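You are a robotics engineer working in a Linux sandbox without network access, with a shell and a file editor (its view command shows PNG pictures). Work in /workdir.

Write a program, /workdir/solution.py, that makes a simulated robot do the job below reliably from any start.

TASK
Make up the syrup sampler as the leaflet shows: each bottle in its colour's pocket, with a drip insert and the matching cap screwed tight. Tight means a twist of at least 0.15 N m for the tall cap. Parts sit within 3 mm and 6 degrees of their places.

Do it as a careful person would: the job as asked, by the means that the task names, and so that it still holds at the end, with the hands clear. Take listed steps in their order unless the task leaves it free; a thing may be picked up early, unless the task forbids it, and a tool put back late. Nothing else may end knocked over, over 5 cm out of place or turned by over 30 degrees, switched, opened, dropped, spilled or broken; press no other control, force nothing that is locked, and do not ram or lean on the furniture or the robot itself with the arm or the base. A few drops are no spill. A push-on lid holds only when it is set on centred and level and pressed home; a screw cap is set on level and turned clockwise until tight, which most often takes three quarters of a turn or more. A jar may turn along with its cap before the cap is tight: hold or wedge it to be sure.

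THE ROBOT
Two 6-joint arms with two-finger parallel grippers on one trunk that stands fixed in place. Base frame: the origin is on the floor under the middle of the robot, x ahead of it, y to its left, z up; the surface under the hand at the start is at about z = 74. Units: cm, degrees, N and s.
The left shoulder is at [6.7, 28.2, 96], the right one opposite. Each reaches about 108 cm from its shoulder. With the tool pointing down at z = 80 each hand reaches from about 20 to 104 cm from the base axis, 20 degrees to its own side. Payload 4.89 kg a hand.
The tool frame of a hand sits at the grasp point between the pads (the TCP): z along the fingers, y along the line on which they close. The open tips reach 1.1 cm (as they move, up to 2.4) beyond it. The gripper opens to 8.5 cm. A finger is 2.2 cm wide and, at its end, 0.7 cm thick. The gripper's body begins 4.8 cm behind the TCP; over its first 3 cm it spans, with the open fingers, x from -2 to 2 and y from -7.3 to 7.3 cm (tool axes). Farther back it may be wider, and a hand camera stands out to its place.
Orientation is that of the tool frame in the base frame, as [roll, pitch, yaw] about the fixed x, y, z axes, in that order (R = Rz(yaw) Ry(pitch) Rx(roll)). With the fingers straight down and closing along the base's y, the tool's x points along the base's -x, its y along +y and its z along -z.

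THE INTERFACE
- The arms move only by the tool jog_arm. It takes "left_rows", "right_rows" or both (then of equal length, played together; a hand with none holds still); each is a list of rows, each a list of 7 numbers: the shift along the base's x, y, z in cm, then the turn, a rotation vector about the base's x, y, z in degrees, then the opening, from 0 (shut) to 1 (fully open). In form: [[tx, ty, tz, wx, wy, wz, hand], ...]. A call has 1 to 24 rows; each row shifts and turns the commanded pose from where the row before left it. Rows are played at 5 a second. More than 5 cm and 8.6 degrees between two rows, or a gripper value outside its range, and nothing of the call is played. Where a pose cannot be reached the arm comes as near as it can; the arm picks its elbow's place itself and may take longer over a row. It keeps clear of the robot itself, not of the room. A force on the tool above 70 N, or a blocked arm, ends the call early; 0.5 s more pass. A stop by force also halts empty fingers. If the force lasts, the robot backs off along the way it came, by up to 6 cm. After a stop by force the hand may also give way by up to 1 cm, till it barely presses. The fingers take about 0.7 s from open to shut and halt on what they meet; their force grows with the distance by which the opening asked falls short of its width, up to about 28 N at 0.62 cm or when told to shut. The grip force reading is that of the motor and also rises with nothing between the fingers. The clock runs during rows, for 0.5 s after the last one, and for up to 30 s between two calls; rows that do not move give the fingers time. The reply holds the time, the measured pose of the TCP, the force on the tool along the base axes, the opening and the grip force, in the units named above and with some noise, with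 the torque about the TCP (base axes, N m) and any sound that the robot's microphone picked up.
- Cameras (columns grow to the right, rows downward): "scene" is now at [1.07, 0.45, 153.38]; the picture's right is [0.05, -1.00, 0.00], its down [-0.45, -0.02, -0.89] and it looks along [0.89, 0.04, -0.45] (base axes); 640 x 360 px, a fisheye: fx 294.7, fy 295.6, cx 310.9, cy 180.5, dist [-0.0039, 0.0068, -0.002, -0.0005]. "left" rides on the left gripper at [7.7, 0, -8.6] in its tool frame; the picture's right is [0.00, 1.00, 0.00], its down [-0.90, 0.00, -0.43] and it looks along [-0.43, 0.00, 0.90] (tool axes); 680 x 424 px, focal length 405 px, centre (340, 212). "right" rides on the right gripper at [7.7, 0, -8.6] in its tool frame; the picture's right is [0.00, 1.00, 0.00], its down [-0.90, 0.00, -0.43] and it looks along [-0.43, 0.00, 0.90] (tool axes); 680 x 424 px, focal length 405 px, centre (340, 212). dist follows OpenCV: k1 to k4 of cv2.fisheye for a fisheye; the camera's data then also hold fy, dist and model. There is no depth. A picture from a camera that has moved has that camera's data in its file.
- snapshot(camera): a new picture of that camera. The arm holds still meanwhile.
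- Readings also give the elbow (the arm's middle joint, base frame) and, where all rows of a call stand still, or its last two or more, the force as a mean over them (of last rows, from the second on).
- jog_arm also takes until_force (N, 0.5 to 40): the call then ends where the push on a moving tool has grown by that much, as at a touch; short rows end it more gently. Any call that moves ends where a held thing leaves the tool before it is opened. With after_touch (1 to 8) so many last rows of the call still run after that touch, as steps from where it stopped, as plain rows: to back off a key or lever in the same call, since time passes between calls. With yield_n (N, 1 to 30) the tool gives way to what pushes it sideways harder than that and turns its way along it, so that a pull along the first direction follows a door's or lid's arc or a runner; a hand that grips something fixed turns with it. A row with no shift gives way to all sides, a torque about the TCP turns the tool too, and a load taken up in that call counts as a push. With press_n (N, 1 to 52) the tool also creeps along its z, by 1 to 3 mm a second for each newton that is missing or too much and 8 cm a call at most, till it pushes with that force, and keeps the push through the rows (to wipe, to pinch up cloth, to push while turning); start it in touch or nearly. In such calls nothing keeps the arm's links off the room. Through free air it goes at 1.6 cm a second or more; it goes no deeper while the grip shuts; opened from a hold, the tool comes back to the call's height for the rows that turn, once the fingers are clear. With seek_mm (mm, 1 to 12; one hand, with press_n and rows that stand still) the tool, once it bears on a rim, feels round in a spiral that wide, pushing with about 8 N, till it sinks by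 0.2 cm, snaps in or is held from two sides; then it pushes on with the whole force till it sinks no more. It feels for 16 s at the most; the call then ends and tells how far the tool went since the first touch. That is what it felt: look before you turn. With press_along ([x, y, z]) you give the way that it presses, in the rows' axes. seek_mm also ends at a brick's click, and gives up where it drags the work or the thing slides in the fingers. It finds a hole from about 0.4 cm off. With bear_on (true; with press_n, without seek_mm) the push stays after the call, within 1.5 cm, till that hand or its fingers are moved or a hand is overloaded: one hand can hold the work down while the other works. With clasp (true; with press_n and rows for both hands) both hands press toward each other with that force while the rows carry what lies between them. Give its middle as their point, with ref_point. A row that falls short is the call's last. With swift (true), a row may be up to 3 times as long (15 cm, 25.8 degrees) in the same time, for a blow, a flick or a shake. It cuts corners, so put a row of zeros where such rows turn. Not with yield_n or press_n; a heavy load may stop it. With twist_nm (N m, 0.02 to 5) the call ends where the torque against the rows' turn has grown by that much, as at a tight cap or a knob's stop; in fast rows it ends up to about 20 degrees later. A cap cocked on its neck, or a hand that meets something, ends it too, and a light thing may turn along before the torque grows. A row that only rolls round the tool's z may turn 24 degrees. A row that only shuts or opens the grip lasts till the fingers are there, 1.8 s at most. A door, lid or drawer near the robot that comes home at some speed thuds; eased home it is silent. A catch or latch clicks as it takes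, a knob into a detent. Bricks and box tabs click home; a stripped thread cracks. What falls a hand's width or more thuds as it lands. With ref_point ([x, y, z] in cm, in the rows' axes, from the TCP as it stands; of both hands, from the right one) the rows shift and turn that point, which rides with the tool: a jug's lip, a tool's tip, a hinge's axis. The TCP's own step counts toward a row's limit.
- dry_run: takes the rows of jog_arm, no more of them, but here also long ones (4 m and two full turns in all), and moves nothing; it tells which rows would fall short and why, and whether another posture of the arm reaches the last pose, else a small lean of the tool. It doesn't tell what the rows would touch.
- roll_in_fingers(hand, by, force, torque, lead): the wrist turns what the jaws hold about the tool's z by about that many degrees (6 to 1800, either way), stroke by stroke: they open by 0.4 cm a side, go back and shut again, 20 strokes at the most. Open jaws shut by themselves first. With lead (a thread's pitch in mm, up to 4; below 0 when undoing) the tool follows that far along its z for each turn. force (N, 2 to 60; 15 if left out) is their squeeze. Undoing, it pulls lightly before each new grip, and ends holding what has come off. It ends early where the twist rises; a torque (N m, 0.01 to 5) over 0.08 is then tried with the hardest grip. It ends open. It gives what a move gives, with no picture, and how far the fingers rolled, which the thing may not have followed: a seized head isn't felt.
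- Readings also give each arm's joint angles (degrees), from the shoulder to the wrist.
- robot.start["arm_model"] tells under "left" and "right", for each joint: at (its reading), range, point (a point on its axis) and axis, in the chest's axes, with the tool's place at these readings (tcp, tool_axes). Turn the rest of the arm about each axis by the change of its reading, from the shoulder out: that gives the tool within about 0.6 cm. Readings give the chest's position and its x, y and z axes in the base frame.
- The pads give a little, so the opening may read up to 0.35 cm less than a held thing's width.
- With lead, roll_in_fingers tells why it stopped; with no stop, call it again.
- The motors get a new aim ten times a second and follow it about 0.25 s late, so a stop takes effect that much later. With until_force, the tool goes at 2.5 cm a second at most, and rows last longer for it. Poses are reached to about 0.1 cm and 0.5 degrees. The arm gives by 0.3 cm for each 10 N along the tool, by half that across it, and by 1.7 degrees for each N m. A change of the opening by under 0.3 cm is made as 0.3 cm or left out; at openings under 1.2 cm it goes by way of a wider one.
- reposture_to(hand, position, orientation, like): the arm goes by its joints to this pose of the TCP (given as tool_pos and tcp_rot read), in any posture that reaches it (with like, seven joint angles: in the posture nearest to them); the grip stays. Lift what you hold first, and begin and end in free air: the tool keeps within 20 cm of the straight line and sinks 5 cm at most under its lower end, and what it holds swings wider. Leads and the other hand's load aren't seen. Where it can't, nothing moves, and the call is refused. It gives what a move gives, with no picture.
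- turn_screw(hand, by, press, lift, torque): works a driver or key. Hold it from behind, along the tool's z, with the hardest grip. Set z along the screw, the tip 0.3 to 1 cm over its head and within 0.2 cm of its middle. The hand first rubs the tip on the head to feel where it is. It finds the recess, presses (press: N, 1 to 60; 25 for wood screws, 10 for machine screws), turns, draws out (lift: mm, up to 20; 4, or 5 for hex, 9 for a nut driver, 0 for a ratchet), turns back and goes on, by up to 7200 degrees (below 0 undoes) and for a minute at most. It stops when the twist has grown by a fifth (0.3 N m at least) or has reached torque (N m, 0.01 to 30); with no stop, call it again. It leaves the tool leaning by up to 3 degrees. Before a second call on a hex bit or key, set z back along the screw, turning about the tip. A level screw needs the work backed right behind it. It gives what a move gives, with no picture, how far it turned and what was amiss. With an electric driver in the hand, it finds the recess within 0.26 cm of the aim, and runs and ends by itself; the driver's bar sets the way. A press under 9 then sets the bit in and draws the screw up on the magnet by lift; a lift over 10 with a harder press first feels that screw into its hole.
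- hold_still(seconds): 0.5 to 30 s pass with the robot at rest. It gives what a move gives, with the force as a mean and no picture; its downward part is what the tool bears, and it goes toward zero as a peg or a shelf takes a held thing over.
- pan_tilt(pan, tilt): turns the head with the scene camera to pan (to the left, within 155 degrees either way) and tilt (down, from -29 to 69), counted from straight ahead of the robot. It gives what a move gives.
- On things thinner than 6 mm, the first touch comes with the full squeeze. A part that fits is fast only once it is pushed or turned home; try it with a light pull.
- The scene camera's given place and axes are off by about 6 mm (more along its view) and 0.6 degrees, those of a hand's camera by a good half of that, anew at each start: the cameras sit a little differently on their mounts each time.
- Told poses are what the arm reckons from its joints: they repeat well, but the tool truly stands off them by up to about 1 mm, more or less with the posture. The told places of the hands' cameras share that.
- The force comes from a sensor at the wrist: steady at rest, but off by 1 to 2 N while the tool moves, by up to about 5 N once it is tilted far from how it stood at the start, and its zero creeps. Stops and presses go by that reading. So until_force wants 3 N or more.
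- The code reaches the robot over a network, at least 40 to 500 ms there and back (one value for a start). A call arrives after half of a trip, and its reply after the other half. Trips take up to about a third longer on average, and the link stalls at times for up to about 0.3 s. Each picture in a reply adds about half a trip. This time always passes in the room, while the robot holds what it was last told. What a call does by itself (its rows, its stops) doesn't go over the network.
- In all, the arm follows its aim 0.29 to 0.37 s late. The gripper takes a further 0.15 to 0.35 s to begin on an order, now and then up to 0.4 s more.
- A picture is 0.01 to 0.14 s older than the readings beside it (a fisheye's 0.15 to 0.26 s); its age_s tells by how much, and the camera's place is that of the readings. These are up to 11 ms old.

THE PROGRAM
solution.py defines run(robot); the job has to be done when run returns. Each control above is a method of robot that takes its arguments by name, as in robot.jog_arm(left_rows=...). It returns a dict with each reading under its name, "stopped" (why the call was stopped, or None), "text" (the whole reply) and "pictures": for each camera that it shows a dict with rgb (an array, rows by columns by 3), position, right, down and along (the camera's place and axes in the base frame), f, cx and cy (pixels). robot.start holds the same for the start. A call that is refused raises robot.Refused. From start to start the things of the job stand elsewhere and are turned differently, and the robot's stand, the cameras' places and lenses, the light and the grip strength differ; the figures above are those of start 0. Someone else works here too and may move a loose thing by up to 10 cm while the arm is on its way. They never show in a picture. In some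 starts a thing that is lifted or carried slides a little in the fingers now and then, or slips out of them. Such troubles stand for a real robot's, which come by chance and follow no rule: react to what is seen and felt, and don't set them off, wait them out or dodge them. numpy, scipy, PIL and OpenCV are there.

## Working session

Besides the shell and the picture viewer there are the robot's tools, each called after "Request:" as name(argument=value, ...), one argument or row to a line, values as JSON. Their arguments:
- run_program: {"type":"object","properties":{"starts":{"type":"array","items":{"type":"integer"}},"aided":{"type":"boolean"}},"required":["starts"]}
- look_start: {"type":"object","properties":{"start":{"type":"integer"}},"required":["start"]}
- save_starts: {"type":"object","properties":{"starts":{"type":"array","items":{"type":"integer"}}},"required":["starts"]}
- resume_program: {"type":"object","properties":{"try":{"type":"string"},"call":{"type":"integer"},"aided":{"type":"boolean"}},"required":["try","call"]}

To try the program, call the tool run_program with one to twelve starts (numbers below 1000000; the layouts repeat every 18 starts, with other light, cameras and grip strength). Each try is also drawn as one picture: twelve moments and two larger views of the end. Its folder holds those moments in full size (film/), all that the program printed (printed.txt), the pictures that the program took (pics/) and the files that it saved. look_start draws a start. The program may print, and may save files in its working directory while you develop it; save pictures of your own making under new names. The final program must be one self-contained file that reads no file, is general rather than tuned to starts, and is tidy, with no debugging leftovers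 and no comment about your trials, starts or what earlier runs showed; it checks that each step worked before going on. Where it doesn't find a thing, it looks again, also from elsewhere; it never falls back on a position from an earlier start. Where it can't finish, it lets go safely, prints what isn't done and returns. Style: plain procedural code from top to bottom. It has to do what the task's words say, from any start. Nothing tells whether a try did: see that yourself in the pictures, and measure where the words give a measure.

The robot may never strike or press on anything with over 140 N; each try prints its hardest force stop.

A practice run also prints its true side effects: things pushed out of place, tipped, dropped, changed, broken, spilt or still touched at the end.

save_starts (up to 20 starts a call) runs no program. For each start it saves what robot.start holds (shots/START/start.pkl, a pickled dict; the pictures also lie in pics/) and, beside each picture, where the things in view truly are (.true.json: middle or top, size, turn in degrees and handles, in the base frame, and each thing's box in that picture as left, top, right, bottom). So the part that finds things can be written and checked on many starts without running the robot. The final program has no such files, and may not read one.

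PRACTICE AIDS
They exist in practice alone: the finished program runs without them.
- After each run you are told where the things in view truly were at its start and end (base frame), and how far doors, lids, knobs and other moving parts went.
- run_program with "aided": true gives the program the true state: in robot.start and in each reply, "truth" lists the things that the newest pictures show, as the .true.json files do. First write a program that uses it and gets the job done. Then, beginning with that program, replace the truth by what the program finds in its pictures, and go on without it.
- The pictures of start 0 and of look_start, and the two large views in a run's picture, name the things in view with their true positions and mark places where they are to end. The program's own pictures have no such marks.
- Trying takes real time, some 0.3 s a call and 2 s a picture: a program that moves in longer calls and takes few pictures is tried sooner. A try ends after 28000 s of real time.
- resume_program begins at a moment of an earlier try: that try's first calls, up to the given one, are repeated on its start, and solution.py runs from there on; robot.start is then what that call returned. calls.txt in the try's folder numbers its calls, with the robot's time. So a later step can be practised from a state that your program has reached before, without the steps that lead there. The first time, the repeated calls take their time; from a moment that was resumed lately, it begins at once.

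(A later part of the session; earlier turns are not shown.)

```bash
cd /workdir && ls && wc -l src/* && cat dev/build.sh && cat src/00_head.py src/10_vision.py
```

```text
__pycache__
dev
pics
runs
shots
solution.py
src
start0
tmp
  223 src/00_head.py
  175 src/10_vision.py
  245 src/20_find.py
  205 src/30_move.py
  214 src/40_look.py
  210 src/50_plan.py
  368 src/60_handle.py
  181 src/70_job.py
 1821 total
#!/bin/bash
# build.sh [dev|stress]
cd /workdir; cat src/*.py > solution.py
if [ -n "$1" ]; then cat dev/wrap.py >> solution.py; fi
if [ "$1" = stress ]; then cat dev/stress.py >> solution.py; fi
python3 -m py_compile solution.py && wc -l solution.py
"""Make up the syrup sampler: bottles into the caddy, then drip inserts, then caps.

Lengths are in cm, angles in degrees. Every thing is a dict with a kind, a shape made of
convex solids, and a pose (p, R) of its foot; poses come from fitting the shape's edges to
pictures of the hand cameras. The same shapes serve to keep the hands clear.
"""
from functools import lru_cache
from itertools import islice, product

import cv2
import numpy as np
from scipy import ndimage
from scipy.optimize import linear_sum_assignment
from scipy.spatial import ConvexHull
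from scipy.spatial.transform import Rotation

UP, ACROSS = np.array([0.0, 0.0, 1.0]), np.array([0.0, 1.0, 0.0])
TABLE = 74.0
SIDE = {'left': 1, 'right': -1}
HUES = {'vanilla': 46, 'cherry': 353, 'mint': 146, 'lavender': 261, 'ginger': 25}
POCKETS = np.array([[x, 0, 0.8] for x in (-11.2, -5.6, 0, 5.6, 11.2)])
CAMERA_AT = np.array([7.7, 0, -8.65])
CAMERA_AXES = np.array([[0, 1, 0], [-0.9028, 0, -0.43], [-0.43, 0, 0.9028]]).T
CAP_WIDTH = 2.9

# Where the pads may take a thing: height on it, width there, its roll in the fingers, how far the tips pass, and a cost.
GRIPS = {
    'bottle': [(4.8, 3.6, 0, 1.0, 0), (4.8, 4.8, 45, 1.0, 4)],
    'cap': [(1.6, CAP_WIDTH, 0, 0.95, 0), (1.6, CAP_WIDTH, 0, 0.5, 1)],
    'insert': [(1.85, 1.22, 0, 0.55, 0), (1.85, 1.22, 0, 0.35, 0.7), (1.0, 2.04, 0, 0.7, 2), (1.0, 2.04, 0, 0.45, 3)],
    'caddy': [(2.2, 6.4, 0, 0.8, 0)],
}
MOST_SLANT = {'bottle': 10, 'insert': 20, 'cap': 0}
TIP_HEIGHTS = {'bottle': (2.9, 5.4), 'insert': (0.9, 2.4), 'cap': (-0.2, 1.9)}
LEEWAY = {'bottle': 8, 'insert': 15, 'cap': 6}
PUT_DOWN = {'bottle': (0, 90), 'insert': (62,), 'cap': (0, 90)}

# Assembly: a part's foot above the bottle's when it is set on, and how far before that it meets the rim.
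SEAT = {'insert': 7.7, 'cap': 7.95}
ENTRY = {'bottle': 2.6, 'insert': 0.9, 'cap': 0.85}
HOVER = TABLE + 13
THREAD, PITCH, MOST_TURN = 0.6, 0.3, 1200
TIGHT, TIGHT_ENOUGH = 0.24, 0.18

S = {}


class Setback(Exception):
    """A step didn't work out; the job goes on from a fresh look."""


# ---------------------------------------------------------------- geometry

def unit(v):
    return v / np.maximum(np.linalg.norm(v, axis=-1, keepdims=True), 1e-9)


def turn(axis, angle):
    return Rotation.from_rotvec(unit(np.array(axis, float)) * angle, degrees=True).as_matrix()


def angle_between(a, b):
    return np.degrees(np.arccos(np.clip(unit(a) @ unit(b), -1, 1)))


def axes_along(axis, near_y):
    y = unit(near_y - axis * (axis @ near_y))
    return np.array([np.cross(y, axis), y, axis]).T


def wrap(angle, period=360):
    return (angle + period / 2) % period - period / 2


def ramp(x, low, high):
    return np.clip((x - low) / (high - low), 0, 1)


def grid(xs, ys, zs):
    return np.stack(np.meshgrid(xs, ys, zs, indexing='ij'), -1).reshape(-1, 3).astype(float)


def lathe(*profile):
    """Corners of a round body from its (radius, height) pairs."""
    a = np.radians(np.arange(0, 360, 12))
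    return np.vstack([np.c_[r * np.cos(a), r * np.sin(a), np.full(len(a), z)] for r, z in profile])


def oblong(x, y, z, half_x, half_y):
    return np.array([x, y, z]) + np.array([[1, 1, 0], [-1, 1, 0], [-1, -1, 0], [1, -1, 0]]) * [half_x, half_y, 0]


def edge_samples(a, b, pitch):
    count = int(np.ceil(np.linalg.norm(b - a) / pitch))
    return [(a + (b - a) * (i + 0.5) / count, (b - a) / count) for i in range(count)]


def make_shape(solids, marks=(), pitch=0.3):
    """Convex solids with samples of their edges, and of flat marks given as (outline, normal, sign).

    A sample holds its place, its run, the way out of the outline, the normals of the two faces
    beside it, and for a mark whether it looks more (1) or less (-1) like the thing than its rim.
    """
    hulls, samples = [ConvexHull(corners) for corners in solids], []
    planes = [np.unique(hull.equations.round(4), axis=0) for hull in hulls]
    for corners, hull in zip(solids, hulls):
        for i, neighbours in enumerate(hull.neighbors):
            for k, j in enumerate(neighbours):
                n1, n2 = hull.equations[[i, j], :3]
                if j > i and n1 @ n2 < 0.9999:
                    out = unit(n1 + n2)
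                    for at, run in edge_samples(*corners[np.delete(hull.simplices[i], k)], pitch):
                        if sum((faces @ [*at, 1]).max() < 0.01 for faces in planes) == 1:
                            samples.append([*at, *run, *out, *n1, *n2, 1, 0])
    for outline, normal, sign in marks:
        for a, b in zip(outline, np.roll(outline, -1, 0)):
            out = unit(np.cross(b - a, normal))
            out *= np.sign(out @ (a - outline.mean(0)))
            for at, run in edge_samples(a, b, pitch):
                samples.append([*at, *run, *out, *normal, *np.negative(normal), sign, 1])
    samples, corners = np.array(samples), np.vstack(solids)
    middle = (corners.min(0) + corners.max(0)) / 2
    shape = dict(zip(('at', 'run', 'out', 'n1', 'n2'), np.split(samples[:, :15], 5, 1)))
    return dict(shape, sign=samples[:, 15], mark=samples[:, 16] > 0, solids=solids, planes=planes,
                corners=corners, middle=middle, radius=np.linalg.norm(corners - middle, axis=1).max())


def bottle_shape():
    rounding = 0.36 * unit(grid([0, 1], [0, 1], [0, 1])[1:])
    body = np.vstack([grid([-1.44 - x, 1.44 + x], [-1.44 - y, 1.44 + y], [0.36 - z, 6.11 + z]) for x, y, z in rounding])
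    label = np.array([[1.8, -1.43, 2.54], [1.8, 1.43, 2.54], [1.8, 1.43, 6.11], [1.8, -1.43, 6.11]])
    marks = [(label @ turn(UP, a).T, turn(UP, a)[:, 0], -1) for a in range(0, 360, 90)]
    return make_shape([body, lathe((1.72, 6.47), (1.41, 6.78), (1.04, 7.15)), lathe((1.04, 7.15), (1.04, 8.6))],
                      marks + [(lathe((0.65, 8.6)), UP, 0)])


def caddy_shape():
    marks = [(oblong(x, 0, 3.4, 1.89, 1.89), UP, 0) for x in POCKETS[:, 0]]
    marks += [(oblong(x, -2.58, 3.4, 1.8, 0.45), UP, -1) for x in POCKETS[:, 0]]
    return make_shape([grid([-14.6, 14.6], [-3.2, 3.2], [0, 3.4])], marks, 0.6)


def insert_shape(*marks):
    solids = [lathe((0.48, 0), (0.6, 0.18), (0.6, 0.9)), lathe((1.02, 0.9), (1.02, 1.1)), lathe((0.61, 1.1), (0.61, 2.08), (0.42, 2.4))]
    return make_shape(solids, [(lathe((0.14, 2.4))[::3], UP, -1), *marks], 0.15)


SHAPES = {
    'bottle': bottle_shape(),
    'caddy': caddy_shape(),
    'insert': insert_shape(),
    'insert close up': insert_shape(*[(lathe(rim), UP, 0) for rim in ((1.02, 1.1), (0.63, 1.1), (0.42, 2.4))],
                                    *[(lathe(rim), -UP, 0) for rim in ((1.02, 0.9), (0.48, 0))]),
    'cap': make_shape([lathe((1.46, 0), (1.46, 2.94), (1.22, 3.1))], [(lathe((1.03, 0)), -UP, 0)]),
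    'board': make_shape([grid([-16, 16], [-11, 11], [0, 0.8])], pitch=1.0),
    'ring': make_shape([lathe((1.1, 0), (1.1, 0.95))], [(lathe((0.68, 0.95)), UP, 0)]),
    'cup': make_shape([lathe((4.3, 0), (5.55, 7.6))], [(lathe((5.22, 7.6)), UP, -1), (lathe((5.55, 7.6)), UP, 1)], 0.6),
    'leaflet': make_shape([np.vstack([grid([-9.4, 9.4], [-21, 21], [0]), grid([0], [-21, 21], [26.5])])], pitch=1.5),
}

# How a part can rest: tilt of its axis, roll about that axis, and after what yaw it looks the same.
RESTS = {
    'bottle': [(0, 0, 90), (90, 0, 360), (90, 45, 360)],
    'insert': [(0, 0, 1), (62, 0, 360), (111, 0, 360)],
    'cap': [(0, 0, 1), (90, 0, 360), (180, 0, 1)],
}
FREELY = [1, 1, 0.5, 20, 20, 20]
LEAST_MERIT = {'bottle': 0.38, 'insert': 0.5, 'cap': 0.52}


def make_thing(kind, p, R, colour=None):
    return dict(kind=kind, shape=SHAPES[kind], p=np.array(p, float), R=np.array(R, float), colour=colour)


def rested(kind, spot, floor, yaw, tilt=0, roll=0, colour=None):
    """A thing that rests on a floor with its middle over a spot."""
    R = turn(UP, yaw) @ turn(ACROSS, tilt) @ turn(UP, roll)
    p = np.r_[spot[:2] - (R @ SHAPES[kind]['middle'])[:2], floor - (SHAPES[kind]['corners'] @ R[2]).min()]
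    return make_thing(kind, p, R, colour)


def placed(thing, points):
    return thing['p'] + np.asarray(points) @ thing['R'].T


def middle(thing):
    return placed(thing, thing['shape']['middle'])


def distance(thing, points):
    """How far points lie outside a thing; below zero inside it."""
    local = (points - thing['p']) @ thing['R']
    return np.min([(local @ planes[:, :3].T + planes[:, 3]).max(-1) for planes in thing['shape']['planes']], 0)


def ray_entry(thing, eye, points):
    """Where the rays from the eye (0) through the points (1) first enter a thing; inf if they miss."""
    start, rays = (eye - thing['p']) @ thing['R'], (points - eye) @ thing['R']
    first = np.full(len(points), np.inf)
    for planes in thing['shape']['planes']:
        rate = rays @ planes[:, :3].T + 1e-12
        t = -(planes[:, :3] @ start + planes[:, 3]) / rate
        enter, leave = np.where(rate < 0, t, 0).max(1), np.where(rate > 0, t, np.inf).min(1)
        first = np.where(enter < leave, np.minimum(first, enter), first)
    return first


def finger_reach(opening):
    """How far the fingertips stand beyond the TCP."""
    return np.sqrt(5.7 ** 2 - (opening / 2 - 0.52) ** 2) - 3.3 + 0.005 * opening


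def finger_solids(opening):
    """Pad, backing and linkage of both fingers, in the tool's axes."""
    y, tip = opening / 2, finger_reach(opening)
    knuckle = 5.9 + 0.165 * opening
    pad = np.vstack([grid([-0.85, 0.85], [y, y + 0.7], [tip]), grid([-1.1, 1.1], [y, y + 0.7], [tip - 0.25, tip - 3.75])])
    back = grid([-0.75, 0.75], [y + 0.7, y + 1.35], [tip - 0.7, tip - 3.75])
    link = np.vstack([grid([-0.9, 0.9], [y + 0.2, y + 1.5], [tip - 3.75]), grid([-1.4, 1.4], [y + 0.2, y + 3.1], [tip - 4.9]),
                      grid([-2, 2], [y], [tip - 5.2]), grid([-2, 2], [0.6, knuckle], [-8, -9.5])])
    return [solid * [1, side, 1] for solid in (pad, back, link) for side in (1, -1)]


# ---------------------------------------------------------------- pictures

def make_view(hand, picture, tool_p, tool_R, opening):
    """A picture with the tool's pose, and per kind and colour how much each pixel looks like it."""
    rgb = picture['rgb'].astype(np.float32)
    if hand not in S['white']:
        lit = rgb[rgb[..., 1] > 50]
        S['white'][hand] = np.median(lit / lit[:, 1:2], 0)
    rgb /= S['white'][hand]
    view = dict(hand=hand, rgb=rgb, p=tool_p, R=tool_R, f=picture['f'], centre=np.array([picture['cx'], picture['cy']]) - 0.5)
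    fingers = np.zeros(rgb.shape[:2], np.uint8)
    for solid in finger_solids(opening):
        solid[:, 2] = np.maximum(solid[:, 2], -7)
        outline = cv2.convexHull(project(view, tool_p + solid @ tool_R.T).astype(np.int32))
        cv2.fillConvexPoly(fingers, outline, 1)
    view['free'] = 1 - cv2.dilate(fingers, np.ones((2 * S['blur'][hand] + 1,) * 2)).astype(np.float32)
    hue, saturation, value = cv2.split(cv2.cvtColor(cv2.GaussianBlur(rgb, (0, 0), 0.8), cv2.COLOR_RGB2HSV))
    light = np.median(value[view['free'] > 0])

    def tinted(centre, width, least):
        return ramp(np.abs(wrap(hue - centre)), 2 * width, width) * ramp(saturation, least - 0.15, least)

    around = cv2.medianBlur(cv2.resize(np.clip(value, 0, 255).astype(np.uint8), None, fx=0.25, fy=0.25), 31)
    brighter = value / (cv2.resize(around, value.shape[::-1]) + 5.0)
    blue, brown = tinted(211, 8, 0.35), tinted(12, 8, 0.35) * ramp(value / light, 1.0, 0.7)
    on_board = cv2.morphologyEx(blue, cv2.MORPH_CLOSE, np.ones((61, 61)))
    view['maps'] = {
        'board': blue,
        'ring': np.zeros_like(value),
        'leaflet': np.log(value + 20) * 3,
        'cup': np.log(value + 20) * 6,
        'caddy': tinted(33, 6, 0.35),
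        'bottle': np.maximum(brown, ramp(brighter, 0.75, 0.55) * (1 - blue) * np.maximum(on_board, ramp(brighter, 0.9, 0.2) ** 2)),
        'insert': ramp(saturation, 0.3, 0.18) * np.maximum(ramp(brighter, 1.03, 1.25), on_board * ramp(brighter, 0.5, 0.7)),
        'vanilla': tinted(47, 6, 0.45), 'cherry': tinted(351, 8, 0.45), 'mint': tinted(148, 20, 0.3),
        'lavender': tinted(262, 15, 0.32), 'ginger': tinted(25, 4, 0.55) * ramp(value / light, 0.5, 0.7),
    }
    return view


def camera(view):
    """Place and axes of the camera that took a view."""
    at, axes = S['mount'][view['hand']]
    return view['p'] + view['R'] @ at, view['R'] @ axes


def project(view, points):
    eye, axes = camera(view)
    local = (points - eye) @ axes
    return local[..., :2] / np.maximum(local[..., 2:], 0.5) * view['f'] + view['centre']


def sample(image, pixels):
    """Values of an image at any array of pixel places; zero outside it."""
    flat = pixels.reshape(-1, 2).astype(np.float32)
    rows = np.resize(flat, (len(flat) // 1000 + 1, 1000, 2))
    values = cv2.remap(image, rows, None, cv2.INTER_LINEAR).reshape(-1, *image.shape[2:])
    return values[:len(flat)].reshape(*pixels.shape[:-1], *image.shape[2:])


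def in_sight(view, points, others=()):
    """Which points show in a view, hidden neither by the fingers nor by other things."""
    eye = camera(view)[0]
    seen = sample(view['free'], project(view, points)) > 0.99
    for other in others:
        offset = middle(other) - eye
        near = seen & (np.linalg.norm(np.cross(unit(points - eye), offset), axis=1) < other['shape']['radius'])
        if near.any():
            seen[near] = ray_entry(other, eye, points[near]) > 0.995
    return seen


def uncovered(view, thing):
    """A mask of the pixels that a thing leaves free."""
    mask = np.zeros(view['free'].shape, np.uint8)
    cv2.fillConvexPoly(mask, cv2.convexHull(project(view, placed(thing, thing['shape']['corners'])).astype(np.int32)), 1)
    return 1 - cv2.dilate(mask, np.ones((7, 7)))


def likeness(view, thing):
    return view['maps'][thing['colour'] if thing['kind'] == 'cap' else thing['kind']]


def outline(thing, view, others=()):
    """The thing's visible edge samples: places, pixels, outward image normals, signs and lengths."""
    shape, eye = thing['shape'], camera(view)[0]
    rays = shape['at'] - (eye - thing['p']) @ thing['R']
    facing = (shape['n1'] * rays).sum(1)
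    keep = np.flatnonzero(np.where(shape['mark'], facing < -0.15 * np.linalg.norm(rays, axis=1),
                                   facing * (shape['n2'] * rays).sum(1) < 0))
    lifted = placed(thing, shape['at'][keep] + 0.02 * np.where(shape['mark'][keep, None], shape['n1'][keep], shape['out'][keep]))
    entry = ray_entry(thing, eye, lifted)
    seen = (entry > 0.999) & in_sight(view, lifted, [o for o in others if o is not thing])
    keep, entry = keep[seen], entry[seen]
    at = placed(thing, shape['at'][keep])
    pixels = project(view, at)
    run = project(view, at + shape['run'][keep] @ thing['R'].T) - pixels
    normals = unit(run[:, ::-1] * [1, -1])
    outward = project(view, at + 0.02 * shape['out'][keep] @ thing['R'].T) - pixels
    normals *= np.sign((normals * outward).sum(1))[:, None]
    signs = shape['sign'][keep] * (shape['mark'][keep] | np.isinf(entry))
    return at, pixels, normals, signs, np.linalg.norm(run, axis=1)


def match_edges(thing, view, reach, others=()):
    """Seek each edge sample's edge in the picture; gives places, normals, misses (px), lengths and clearness."""
    at, pixels, normals, signs, lengths = outline(thing, view, others)
    span = max(2.5, reach * view['f'] / np.linalg.norm(middle(thing) - camera(view)[0]))
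    steps = np.arange(-int(span) - 3, int(span) + 4.0)
    line = pixels[:, None] + steps[:, None] * normals[:, None]
    along = normals[:, None, ::-1] * [1, -1]
    colours = sum(sample(view['rgb'], line + k * along) for k in (-1, 0, 1)) / 3
    like = sample(likeness(view, thing), line)
    slope = np.linalg.norm(colours[:, 3:-1] - colours[:, 1:-3], axis=2) / (colours[:, 2:-2].mean(2) + 60)
    expected = np.where(signs[:, None] == 0, 0.5, np.clip(signs[:, None] * (like[:, :-4] - like[:, 4:]), 0, 1))
    worth = np.sqrt(slope) * (0.3 + expected) * np.exp(-(steps[2:-2] / span) ** 2 / 2)
    peak = (slope[:, 1:-1] >= slope[:, :-2]) & (slope[:, 1:-1] >= slope[:, 2:])
    rows, best = np.arange(len(at)), 1 + np.argmax(worth[:, 1:-1] * peak, 1)
    before, here, after = (slope[rows, best + k] for k in (-1, 0, 1))
    miss = steps[2:-2][best] + np.clip((after - before) / (4 * here - 2 * before - 2 * after + 1e-6), -0.5, 0.5)
    clear = ramp(here, 0.03, 0.15) * np.minimum(0.5 + expected[rows, best], 1) * peak.any(1)
    return at, normals, miss, lengths, clear * (sample(view['free'], line[rows, best + 2]) > 0.99)


def fit(things, views, slack, others=(), reaches=(0.5, 0.3, 0.3, 0.15, 0.15, 0.08), axes=np.eye(3), calibrate=False):
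    """Move things till their edges meet those in the views.

    slack is how far they may plausibly shift along, and turn about, the given axes. With calibrate
    the camera's seat on its hand is fitted as well.
    """
    scale = np.r_[1, 1, 1, np.radians([1, 1, 1])]
    spread = np.concatenate([scale * slack] * len(things) + [scale * [0.5, 0.5, 0.5, 0.7, 0.7, 0.7]] * calibrate)
    moved = np.zeros(len(spread))
    for reach in reaches:
        slopes, misses, weights, spans = [], [], [], []
        for i, thing in enumerate(things):
            for view in views:
                at, normals, miss, lengths, clear = match_edges(thing, view, reach, others)
                eye, looks = camera(view)
                local = (at - eye) @ looks
                push = np.c_[normals, -(normals * local[:, :2]).sum(1) / local[:, 2]] @ looks.T * view['f'] / local[:, 2:]
                slope = np.zeros((len(at), len(spread)))
                slope[:, 6 * i:6 * i + 6] = np.c_[push @ axes, np.cross(at - middle(thing), push) @ axes]
                if calibrate:
                    slope[:, -6:] = -np.c_[push @ view['R'], np.cross(at - eye, push) @ view['R']]
                slopes.append(slope)
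                misses.append(miss)
                weights.append(clear * np.minimum(lengths / 12, 1))
                spans.append(np.maximum(0.6, 0.25 * reach * view['f'] / local[:, 2]))
        slope, miss, weight, span = map(np.concatenate, (slopes, misses, weights, spans))
        step = np.zeros(len(spread))
        for soft in (3, 1.5, 1):
            trust = weight / span ** 2 / (1 + ((miss - slope @ step) / (soft * span)) ** 2) ** 2
            step = np.linalg.solve(slope.T @ (slope * trust[:, None]) + np.diag(spread ** -2.0),
                                   slope.T @ (trust * miss) - moved / spread ** 2)
        moved += step
        for i, thing in enumerate(things):
            centre = middle(thing) + axes @ step[6 * i:6 * i + 3]
            thing['R'] = Rotation.from_rotvec(axes @ step[6 * i + 3:6 * i + 6]).as_matrix() @ thing['R']
            thing['p'] = centre - thing['R'] @ thing['shape']['middle']
        if calibrate:
            at, looks = S['mount'][views[0]['hand']]
            S['mount'][views[0]['hand']] = at + step[-6:-3], Rotation.from_rotvec(step[-3:]).as_matrix() @ looks


def support(thing, views, others=()):
    """The share of a thing's visible outline that lies on clear edges of the pictures."""
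    met = total = 0.0
    for view in views:
        _, _, miss, lengths, clear = match_edges(thing, view, 0.05, others)
        met += (lengths * clear * ramp(np.abs(miss), 2.2, 0.8)).sum()
        total += lengths.sum()
    return met / (total + 15)
```

```bash
cd /workdir && cat src/20_find.py
```

```text
# ---------------------------------------------------------------- finding things

def plan_view(views, name, centre, span, pitch, height, others=()):
    """A square of places at one height, how much they look like name, and in how many views they show."""
    steps = np.arange(-span, span + pitch / 2, pitch)
    points = grid(centre[0] + steps, centre[1] + steps, [height])
    total = count = 0
    for view in views:
        seen = in_sight(view, points, others)
        total, count = total + seen * sample(view['maps'][name], project(view, points)), count + seen
    size = len(steps), len(steps)
    return points.reshape(*size, 3), (total / np.maximum(count, 1)).reshape(size), count.reshape(size)


def find_flat(kind, views, centre, span):
    """The board or the caddy: the oblong of its size that best covers its colour, then fitted."""
    half = SHAPES[kind]['corners'].max(0)
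    points, heat, count = plan_view(views, kind, centre, span + half[0], 0.5, TABLE + half[2])
    signed = ((heat - 0.3) * (count > 0)).astype(np.float32)
    allowed = np.abs(points[..., :2] - centre[:2]).max(-1) <= span
    steps = np.arange(-20, 20.1, 0.5)
    trials = []
    for yaw in range(0, 180, 3):
        inside = (np.abs(grid(steps, steps, [0]) @ turn(UP, yaw)) <= half).all(1).reshape(len(steps), -1)
        cover = cv2.filter2D(signed, -1, (inside / inside.sum()).astype(np.float32), borderType=cv2.BORDER_CONSTANT) * allowed
        trials.append((cover.max(), yaw, points.reshape(-1, 3)[cover.argmax()]))
    cover, yaw, spot = max(trials, key=lambda trial: trial[0])
    if cover < 0.15:
        return None
    things = [rested(kind, spot + shift * turn(UP, yaw)[:, 0], TABLE, yaw + flip) for flip in (0, 180) for shift in (-2, 0, 2)]
    for thing in things:
        fit([thing], views, [3, 3, 1e-3, 1e-3, 1e-3, 8], reaches=(1.5, 1.5, 1, 0.6, 0.3, 0.15))
    return max(things, key=lambda thing: support(thing, views))


def find_rings(board, views, others):
    """The row of insert holders along one side of a board, if it has one."""
    rows = [[make_thing('ring', placed(board, [x, y, 0.8]), board['R']) for x in (-11, -5.5, 0, 5.5, 11)] for y in (-5.5, 5.5)]
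    return [ring for row in rows if np.median([support(ring, views, others) for ring in row]) > 0.3 for ring in row]


def contrast(thing, views, shifts, depth, others=()):
    """For each shift of a thing: how much more it looks like itself just inside its outline than outside."""
    total, length = np.zeros(len(shifts)), 10.0
    for view in views:
        at, _, normals, signs, lengths = outline(thing, view, others)
        weights = signs * lengths
        pixels = project(view, at + shifts[:, None])
        across = normals * depth * view['f'] / np.linalg.norm(middle(thing) - camera(view)[0])
        like = likeness(view, thing)
        step = np.clip(sample(like, pixels - across) - sample(like, pixels + across), -1, 1)
        total += (step * sample(view['free'], pixels)) @ weights
        length += np.abs(weights).sum()
    return total / length


def find_leaflet(views, centre):
    """The standing leaflet behind the work place, by the bright outline of its front."""
    best = rested('leaflet', centre, TABLE, 0)
    for span, pitch, yaws in ((20, 1.25, range(-24, 25, 4)), (2, 0.5, range(-3, 4))):
        steps = np.arange(-span, span + 0.1, pitch)
        shifts, trials = grid(steps, steps, [0]), []
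        for yaw in yaws:
            thing = make_thing('leaflet', best['p'], turn(UP, yaw) @ best['R'])
            scores = contrast(thing, views, shifts, 0.8 * pitch)
            trials.append((scores.max(), dict(thing, p=thing['p'] + shifts[scores.argmax()])))
        best = max(trials, key=lambda trial: trial[0])[1]
    fit([best], views, [1, 1, 1e-3, 1e-3, 1e-3, 2])
    return best if support(best, views) > 0.3 else None


def find_cups(views, centre):
    """The clear cup that may stand behind the bottles, by its bright rim."""
    steps = np.arange(-12, 12.1, 0.25)
    cup, shifts = rested('cup', centre, TABLE, 0), grid(steps, steps, [0])
    cup['p'] = cup['p'] + shifts[contrast(cup, views, shifts, 0.16).argmax()]
    fit([cup], views, [0.3, 0.3, 1e-3, 1e-3, 1e-3, 1e-3], reaches=(0.2, 0.1))
    return [cup] if merit(cup, views, []) > 0.3 else []


def floors(spot, others):
    """The heights on which a part at this spot may rest."""
    heights = {TABLE}
    for other in others:
        if other['kind'] in ('board', 'caddy'):
            half = other['shape']['corners'].max(0)
            outside = (np.abs((spot - other['p']) @ other['R'])[:2] - half[:2]).max()
            if outside < 1.5:
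                heights.add(TABLE + half[2])
            if outside < -2:
                heights.discard(TABLE)
    return heights


def settle(thing, others):
    """Set a part that is all but upright, or all but on a floor, exactly so."""
    centre, axis = middle(thing), thing['R'][:, 2]
    if abs(axis[2]) > 0.995:
        thing['R'] = axes_along(np.sign(axis[2]) * UP, thing['R'][:, 1])
        thing['p'] = centre - thing['R'] @ thing['shape']['middle']
    lowest = placed(thing, thing['shape']['corners'])[:, 2].min()
    drop = min((lowest - floor for floor in floors(centre, others)), key=abs)
    thing['p'] = thing['p'] - drop * (abs(drop) < 0.3) * UP


def right_way_round(cap, views, others):
    """Above zero if a cap's groove and its dark opening show at the ends where its pose has them."""
    evidence, heights = 0.0, np.arange(0.1, 3.01, 0.025)
    for view in views:
        eye = camera(view)[0]
        side = lathe((1.42, 0))
        facing = unit(side @ cap['R'].T) @ unit(eye - middle(cap))
        side = side[(facing > max(0.2, 0.6 * facing.max())) & in_sight(view, placed(cap, side + 1.55 * UP), others)]
        if len(side):
            profile = sample(view['rgb'], project(view, placed(cap, side + heights[:, None, None] * UP))).sum(2).mean(1)
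            dip = (np.minimum(profile[:-8], profile[8:]) - profile[4:-4]) / (profile.mean() + 1)
            evidence += dip[-18:].max() - dip[:18].max()
        for height, sign in ((0, 1), (3.1, -1)):
            inner, rim = (placed(cap, lathe((radius, height))) for radius in (0.6, 1.27))
            facing = -sign * unit(eye - rim.mean(0)) @ cap['R'][:, 2]
            if facing > 0.1 and in_sight(view, inner, others).mean() > 0.7:
                inner, rim = (np.median(sample(view['rgb'], project(view, points)).sum(1)) for points in (inner, rim))
                evidence += sign * facing * np.clip(0.82 - inner / (rim + 1), -0.2, 0.3)
    return evidence


def merit(thing, views, others):
    """How well a pose explains the views: about 0.8 for a clear part, near 0 for none."""
    return (support(thing, views, others) + contrast(thing, views, np.zeros((1, 3)), 0.15, others)[0]) / 2


def best_pose(guesses, shifts, slack, views, hiding):
    """Of some guessed poses of a part, each tried at all shifts, the one that explains the views best."""
    pitch, trials, chosen = np.linalg.norm(shifts[1] - shifts[0]), [], []
    for thing in guesses:
        scores = contrast(thing, views, shifts, pitch, hiding)
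        trials.append((scores.max(), dict(thing, p=thing['p'] + shifts[scores.argmax()])))
    trials.sort(key=lambda trial: -trial[0])
    if trials[0][0] < 0.15:
        return None
    for score, thing in trials:
        alike = [other for other in chosen
                 if angle_between(thing['R'][:, 2], other['R'][:, 2]) < 35 and abs(middle(thing)[2] - middle(other)[2]) < 0.3]
        if score > 0.7 * trials[0][0] and len(chosen) < 6 and not alike:
            chosen.append(thing)
    for thing in chosen:
        fit([thing], views, slack, hiding)
        thing['merit'] = merit(thing, views, hiding)
    best = max(chosen, key=lambda thing: thing['merit'])
    leaning = dict(best)
    fit([leaning], views, FREELY, hiding, reaches=(0.8, 0.8, 0.8, 0.5, 0.5, 0.3, 0.15, 0.08))
    leaning['merit'] = merit(leaning, views, hiding)
    if leaning['merit'] > best['merit'] + 0.1:
        best = leaning
    if best['kind'] == 'cap' and right_way_round(best, views, hiding) < 0:
        best.update(p=placed(best, [0, 0, 3.1]), R=best['R'] * [1, -1, -1])
        fit([best], views, slack, hiding, reaches=(0.15, 0.08))
    return best if best['merit'] > LEAST_MERIT[best['kind']] else None


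def resting_pose(kind, colour, spot, views, others):
    """The part that rests on the table, a board or the caddy near a spot, or None."""
    span, pitch = {'bottle': (4, 0.5), 'cap': (1.2, 0.3), 'insert': (0.9, 0.18)}[kind]
    steps = np.arange(-span, span + 0.01, pitch)
    guesses = [rested(kind, spot, floor, yaw, tilt, roll, colour)
               for tilt, roll, period in RESTS[kind] for floor in floors(spot, others) for yaw in range(0, period, 15)]
    hiding = [other for other in others if other['kind'] != 'board']
    return best_pose(guesses, grid(steps, steps, [0]), [1, 1, 0.1, 2, 2, 20], views, hiding)


def any_pose(kind, colour, spot, views, hiding):
    """The part that lies around a spot in whatever way, or None."""
    steps, guesses = {'bottle': 0.7, 'cap': 0.3, 'insert': 0.25}[kind] * np.arange(-3, 4), []
    for tilt in range(0, 181, 20):
        for yaw in np.linspace(0, 360, 1 + int(17 * np.sin(np.radians(tilt))), endpoint=False):
            for roll in (0, 30, 60) if kind == 'bottle' else (0,):
                R = turn(UP, yaw) @ turn(ACROSS, tilt) @ turn(UP, roll)
                guesses.append(make_thing(kind, spot - R @ SHAPES[kind]['middle'], R, colour))
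    return best_pose(guesses, grid(steps, steps, steps), FREELY, views, hiding)


def hue_of(points, normals, views, others):
    """The most colourful hue that the views show at some points of a surface, or None."""
    colours = []
    for view in views:
        facing = (unit(camera(view)[0] - points) * normals).sum(1) > 0.3
        colours += list(sample(view['rgb'], project(view, points[facing & in_sight(view, points, others)])))
    if len(colours) < 4:
        return None
    hsv = cv2.cvtColor(np.array([colours]), cv2.COLOR_RGB2HSV)[0]
    hsv = hsv[hsv[:, 1] * hsv[:, 2] >= np.median(hsv[:, 1] * hsv[:, 2])]
    return hsv[np.abs(wrap(hsv[:, :1] - hsv[:, 0])).sum(1).argmin(), 0] if np.median(hsv[:, 1]) > 0.25 else None


def label_colour(bottle, views, others):
    """The colour of the band on a bottle's label, or None if the views don't show it."""
    band, sides = grid([1.85], np.linspace(-1.1, 1.1, 9), [5.5, 5.7, 5.9]), [turn(UP, a) for a in range(0, 360, 90)]
    normals = np.repeat([bottle['R'] @ side[:, 0] for side in sides], len(band), 0)
    hue = hue_of(placed(bottle, np.vstack([band @ side.T for side in sides])), normals, views, [*others, bottle])
    if hue is None:
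        return None
    miss, colour = min((abs(wrap(hue - HUES[colour])), colour) for colour in HUES)
    return colour if miss < 20 else None


def likely_spots(kind, colour, views, centre, span, heights, hiding):
    """The places around a centre, at some heights over the table, that look most like a kind of part."""
    name, blur = {'bottle': ('bottle', 1.2), 'cap': (colour, 0.7), 'insert': ('insert', 0.45)}[kind]
    layers = [plan_view(views, name, centre, span, 0.3, TABLE + height, hiding) for height in heights]
    points, heat, count = map(np.array, zip(*layers))
    heat = ndimage.gaussian_filter(heat * (count >= min(2, len(views))), blur / np.array([0.7, 0.3, 0.3]))
    peaks = (heat == ndimage.maximum_filter(heat, 7)) & (heat > 0.3)
    return points[peaks][np.argsort(-heat[peaks])][:12]


def find_parts(views, centre, span, others):
    """Resting bottles, caps and inserts around a centre that the other things don't account for."""
    found, barren = [], []
    for kind, colour, height in [('bottle', None, 2.8)] * 2 + [('cap', colour, 1.8) for colour in HUES] + [('insert', None, 1.5)]:
        hiding = [other for other in others + found if other['kind'] != 'board']
        for spot in likely_spots(kind, colour, views, centre, span, [height], hiding):
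            if any(distance(other, spot) < 0.2 for other in others + found) or (kind, *spot) in barren:
                continue
            thing = resting_pose(kind, colour, spot, views, others + found)
            if thing and all(distance(other, middle(thing)) > 0.3 for other in hiding + found):
                thing['colour'] = label_colour(thing, views, hiding) if kind == 'bottle' else colour
                found.append(thing)
            elif kind == 'bottle':
                barren.append((kind, *spot))
    return found


def find_astray(kind, colour, views, centre, span, hiding):
    """A part around a centre that lies on other things or leans on them, or None."""
    alike = [other for other in hiding if other['kind'] == kind]
    rest = [dict(view, free=view['free'] * np.prod([uncovered(view, other) for other in alike], 0, np.float32)) for view in views]
    spots = likely_spots(kind, colour, rest, centre, span, np.arange(1, 12, 0.7), hiding)
    for spot in [spot for spot in spots if all(distance(other, spot) > 0.3 for other in hiding)][:4]:
        thing = any_pose(kind, colour, spot, views, hiding)
        if thing and all(distance(other, placed(thing, thing['shape']['corners'])).min() > -1.3
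                         and distance(other, middle(thing)) > 0.2 for other in hiding):
            return dict(thing, colour=label_colour(thing, views, hiding) if kind == 'bottle' else colour)
    return None
```

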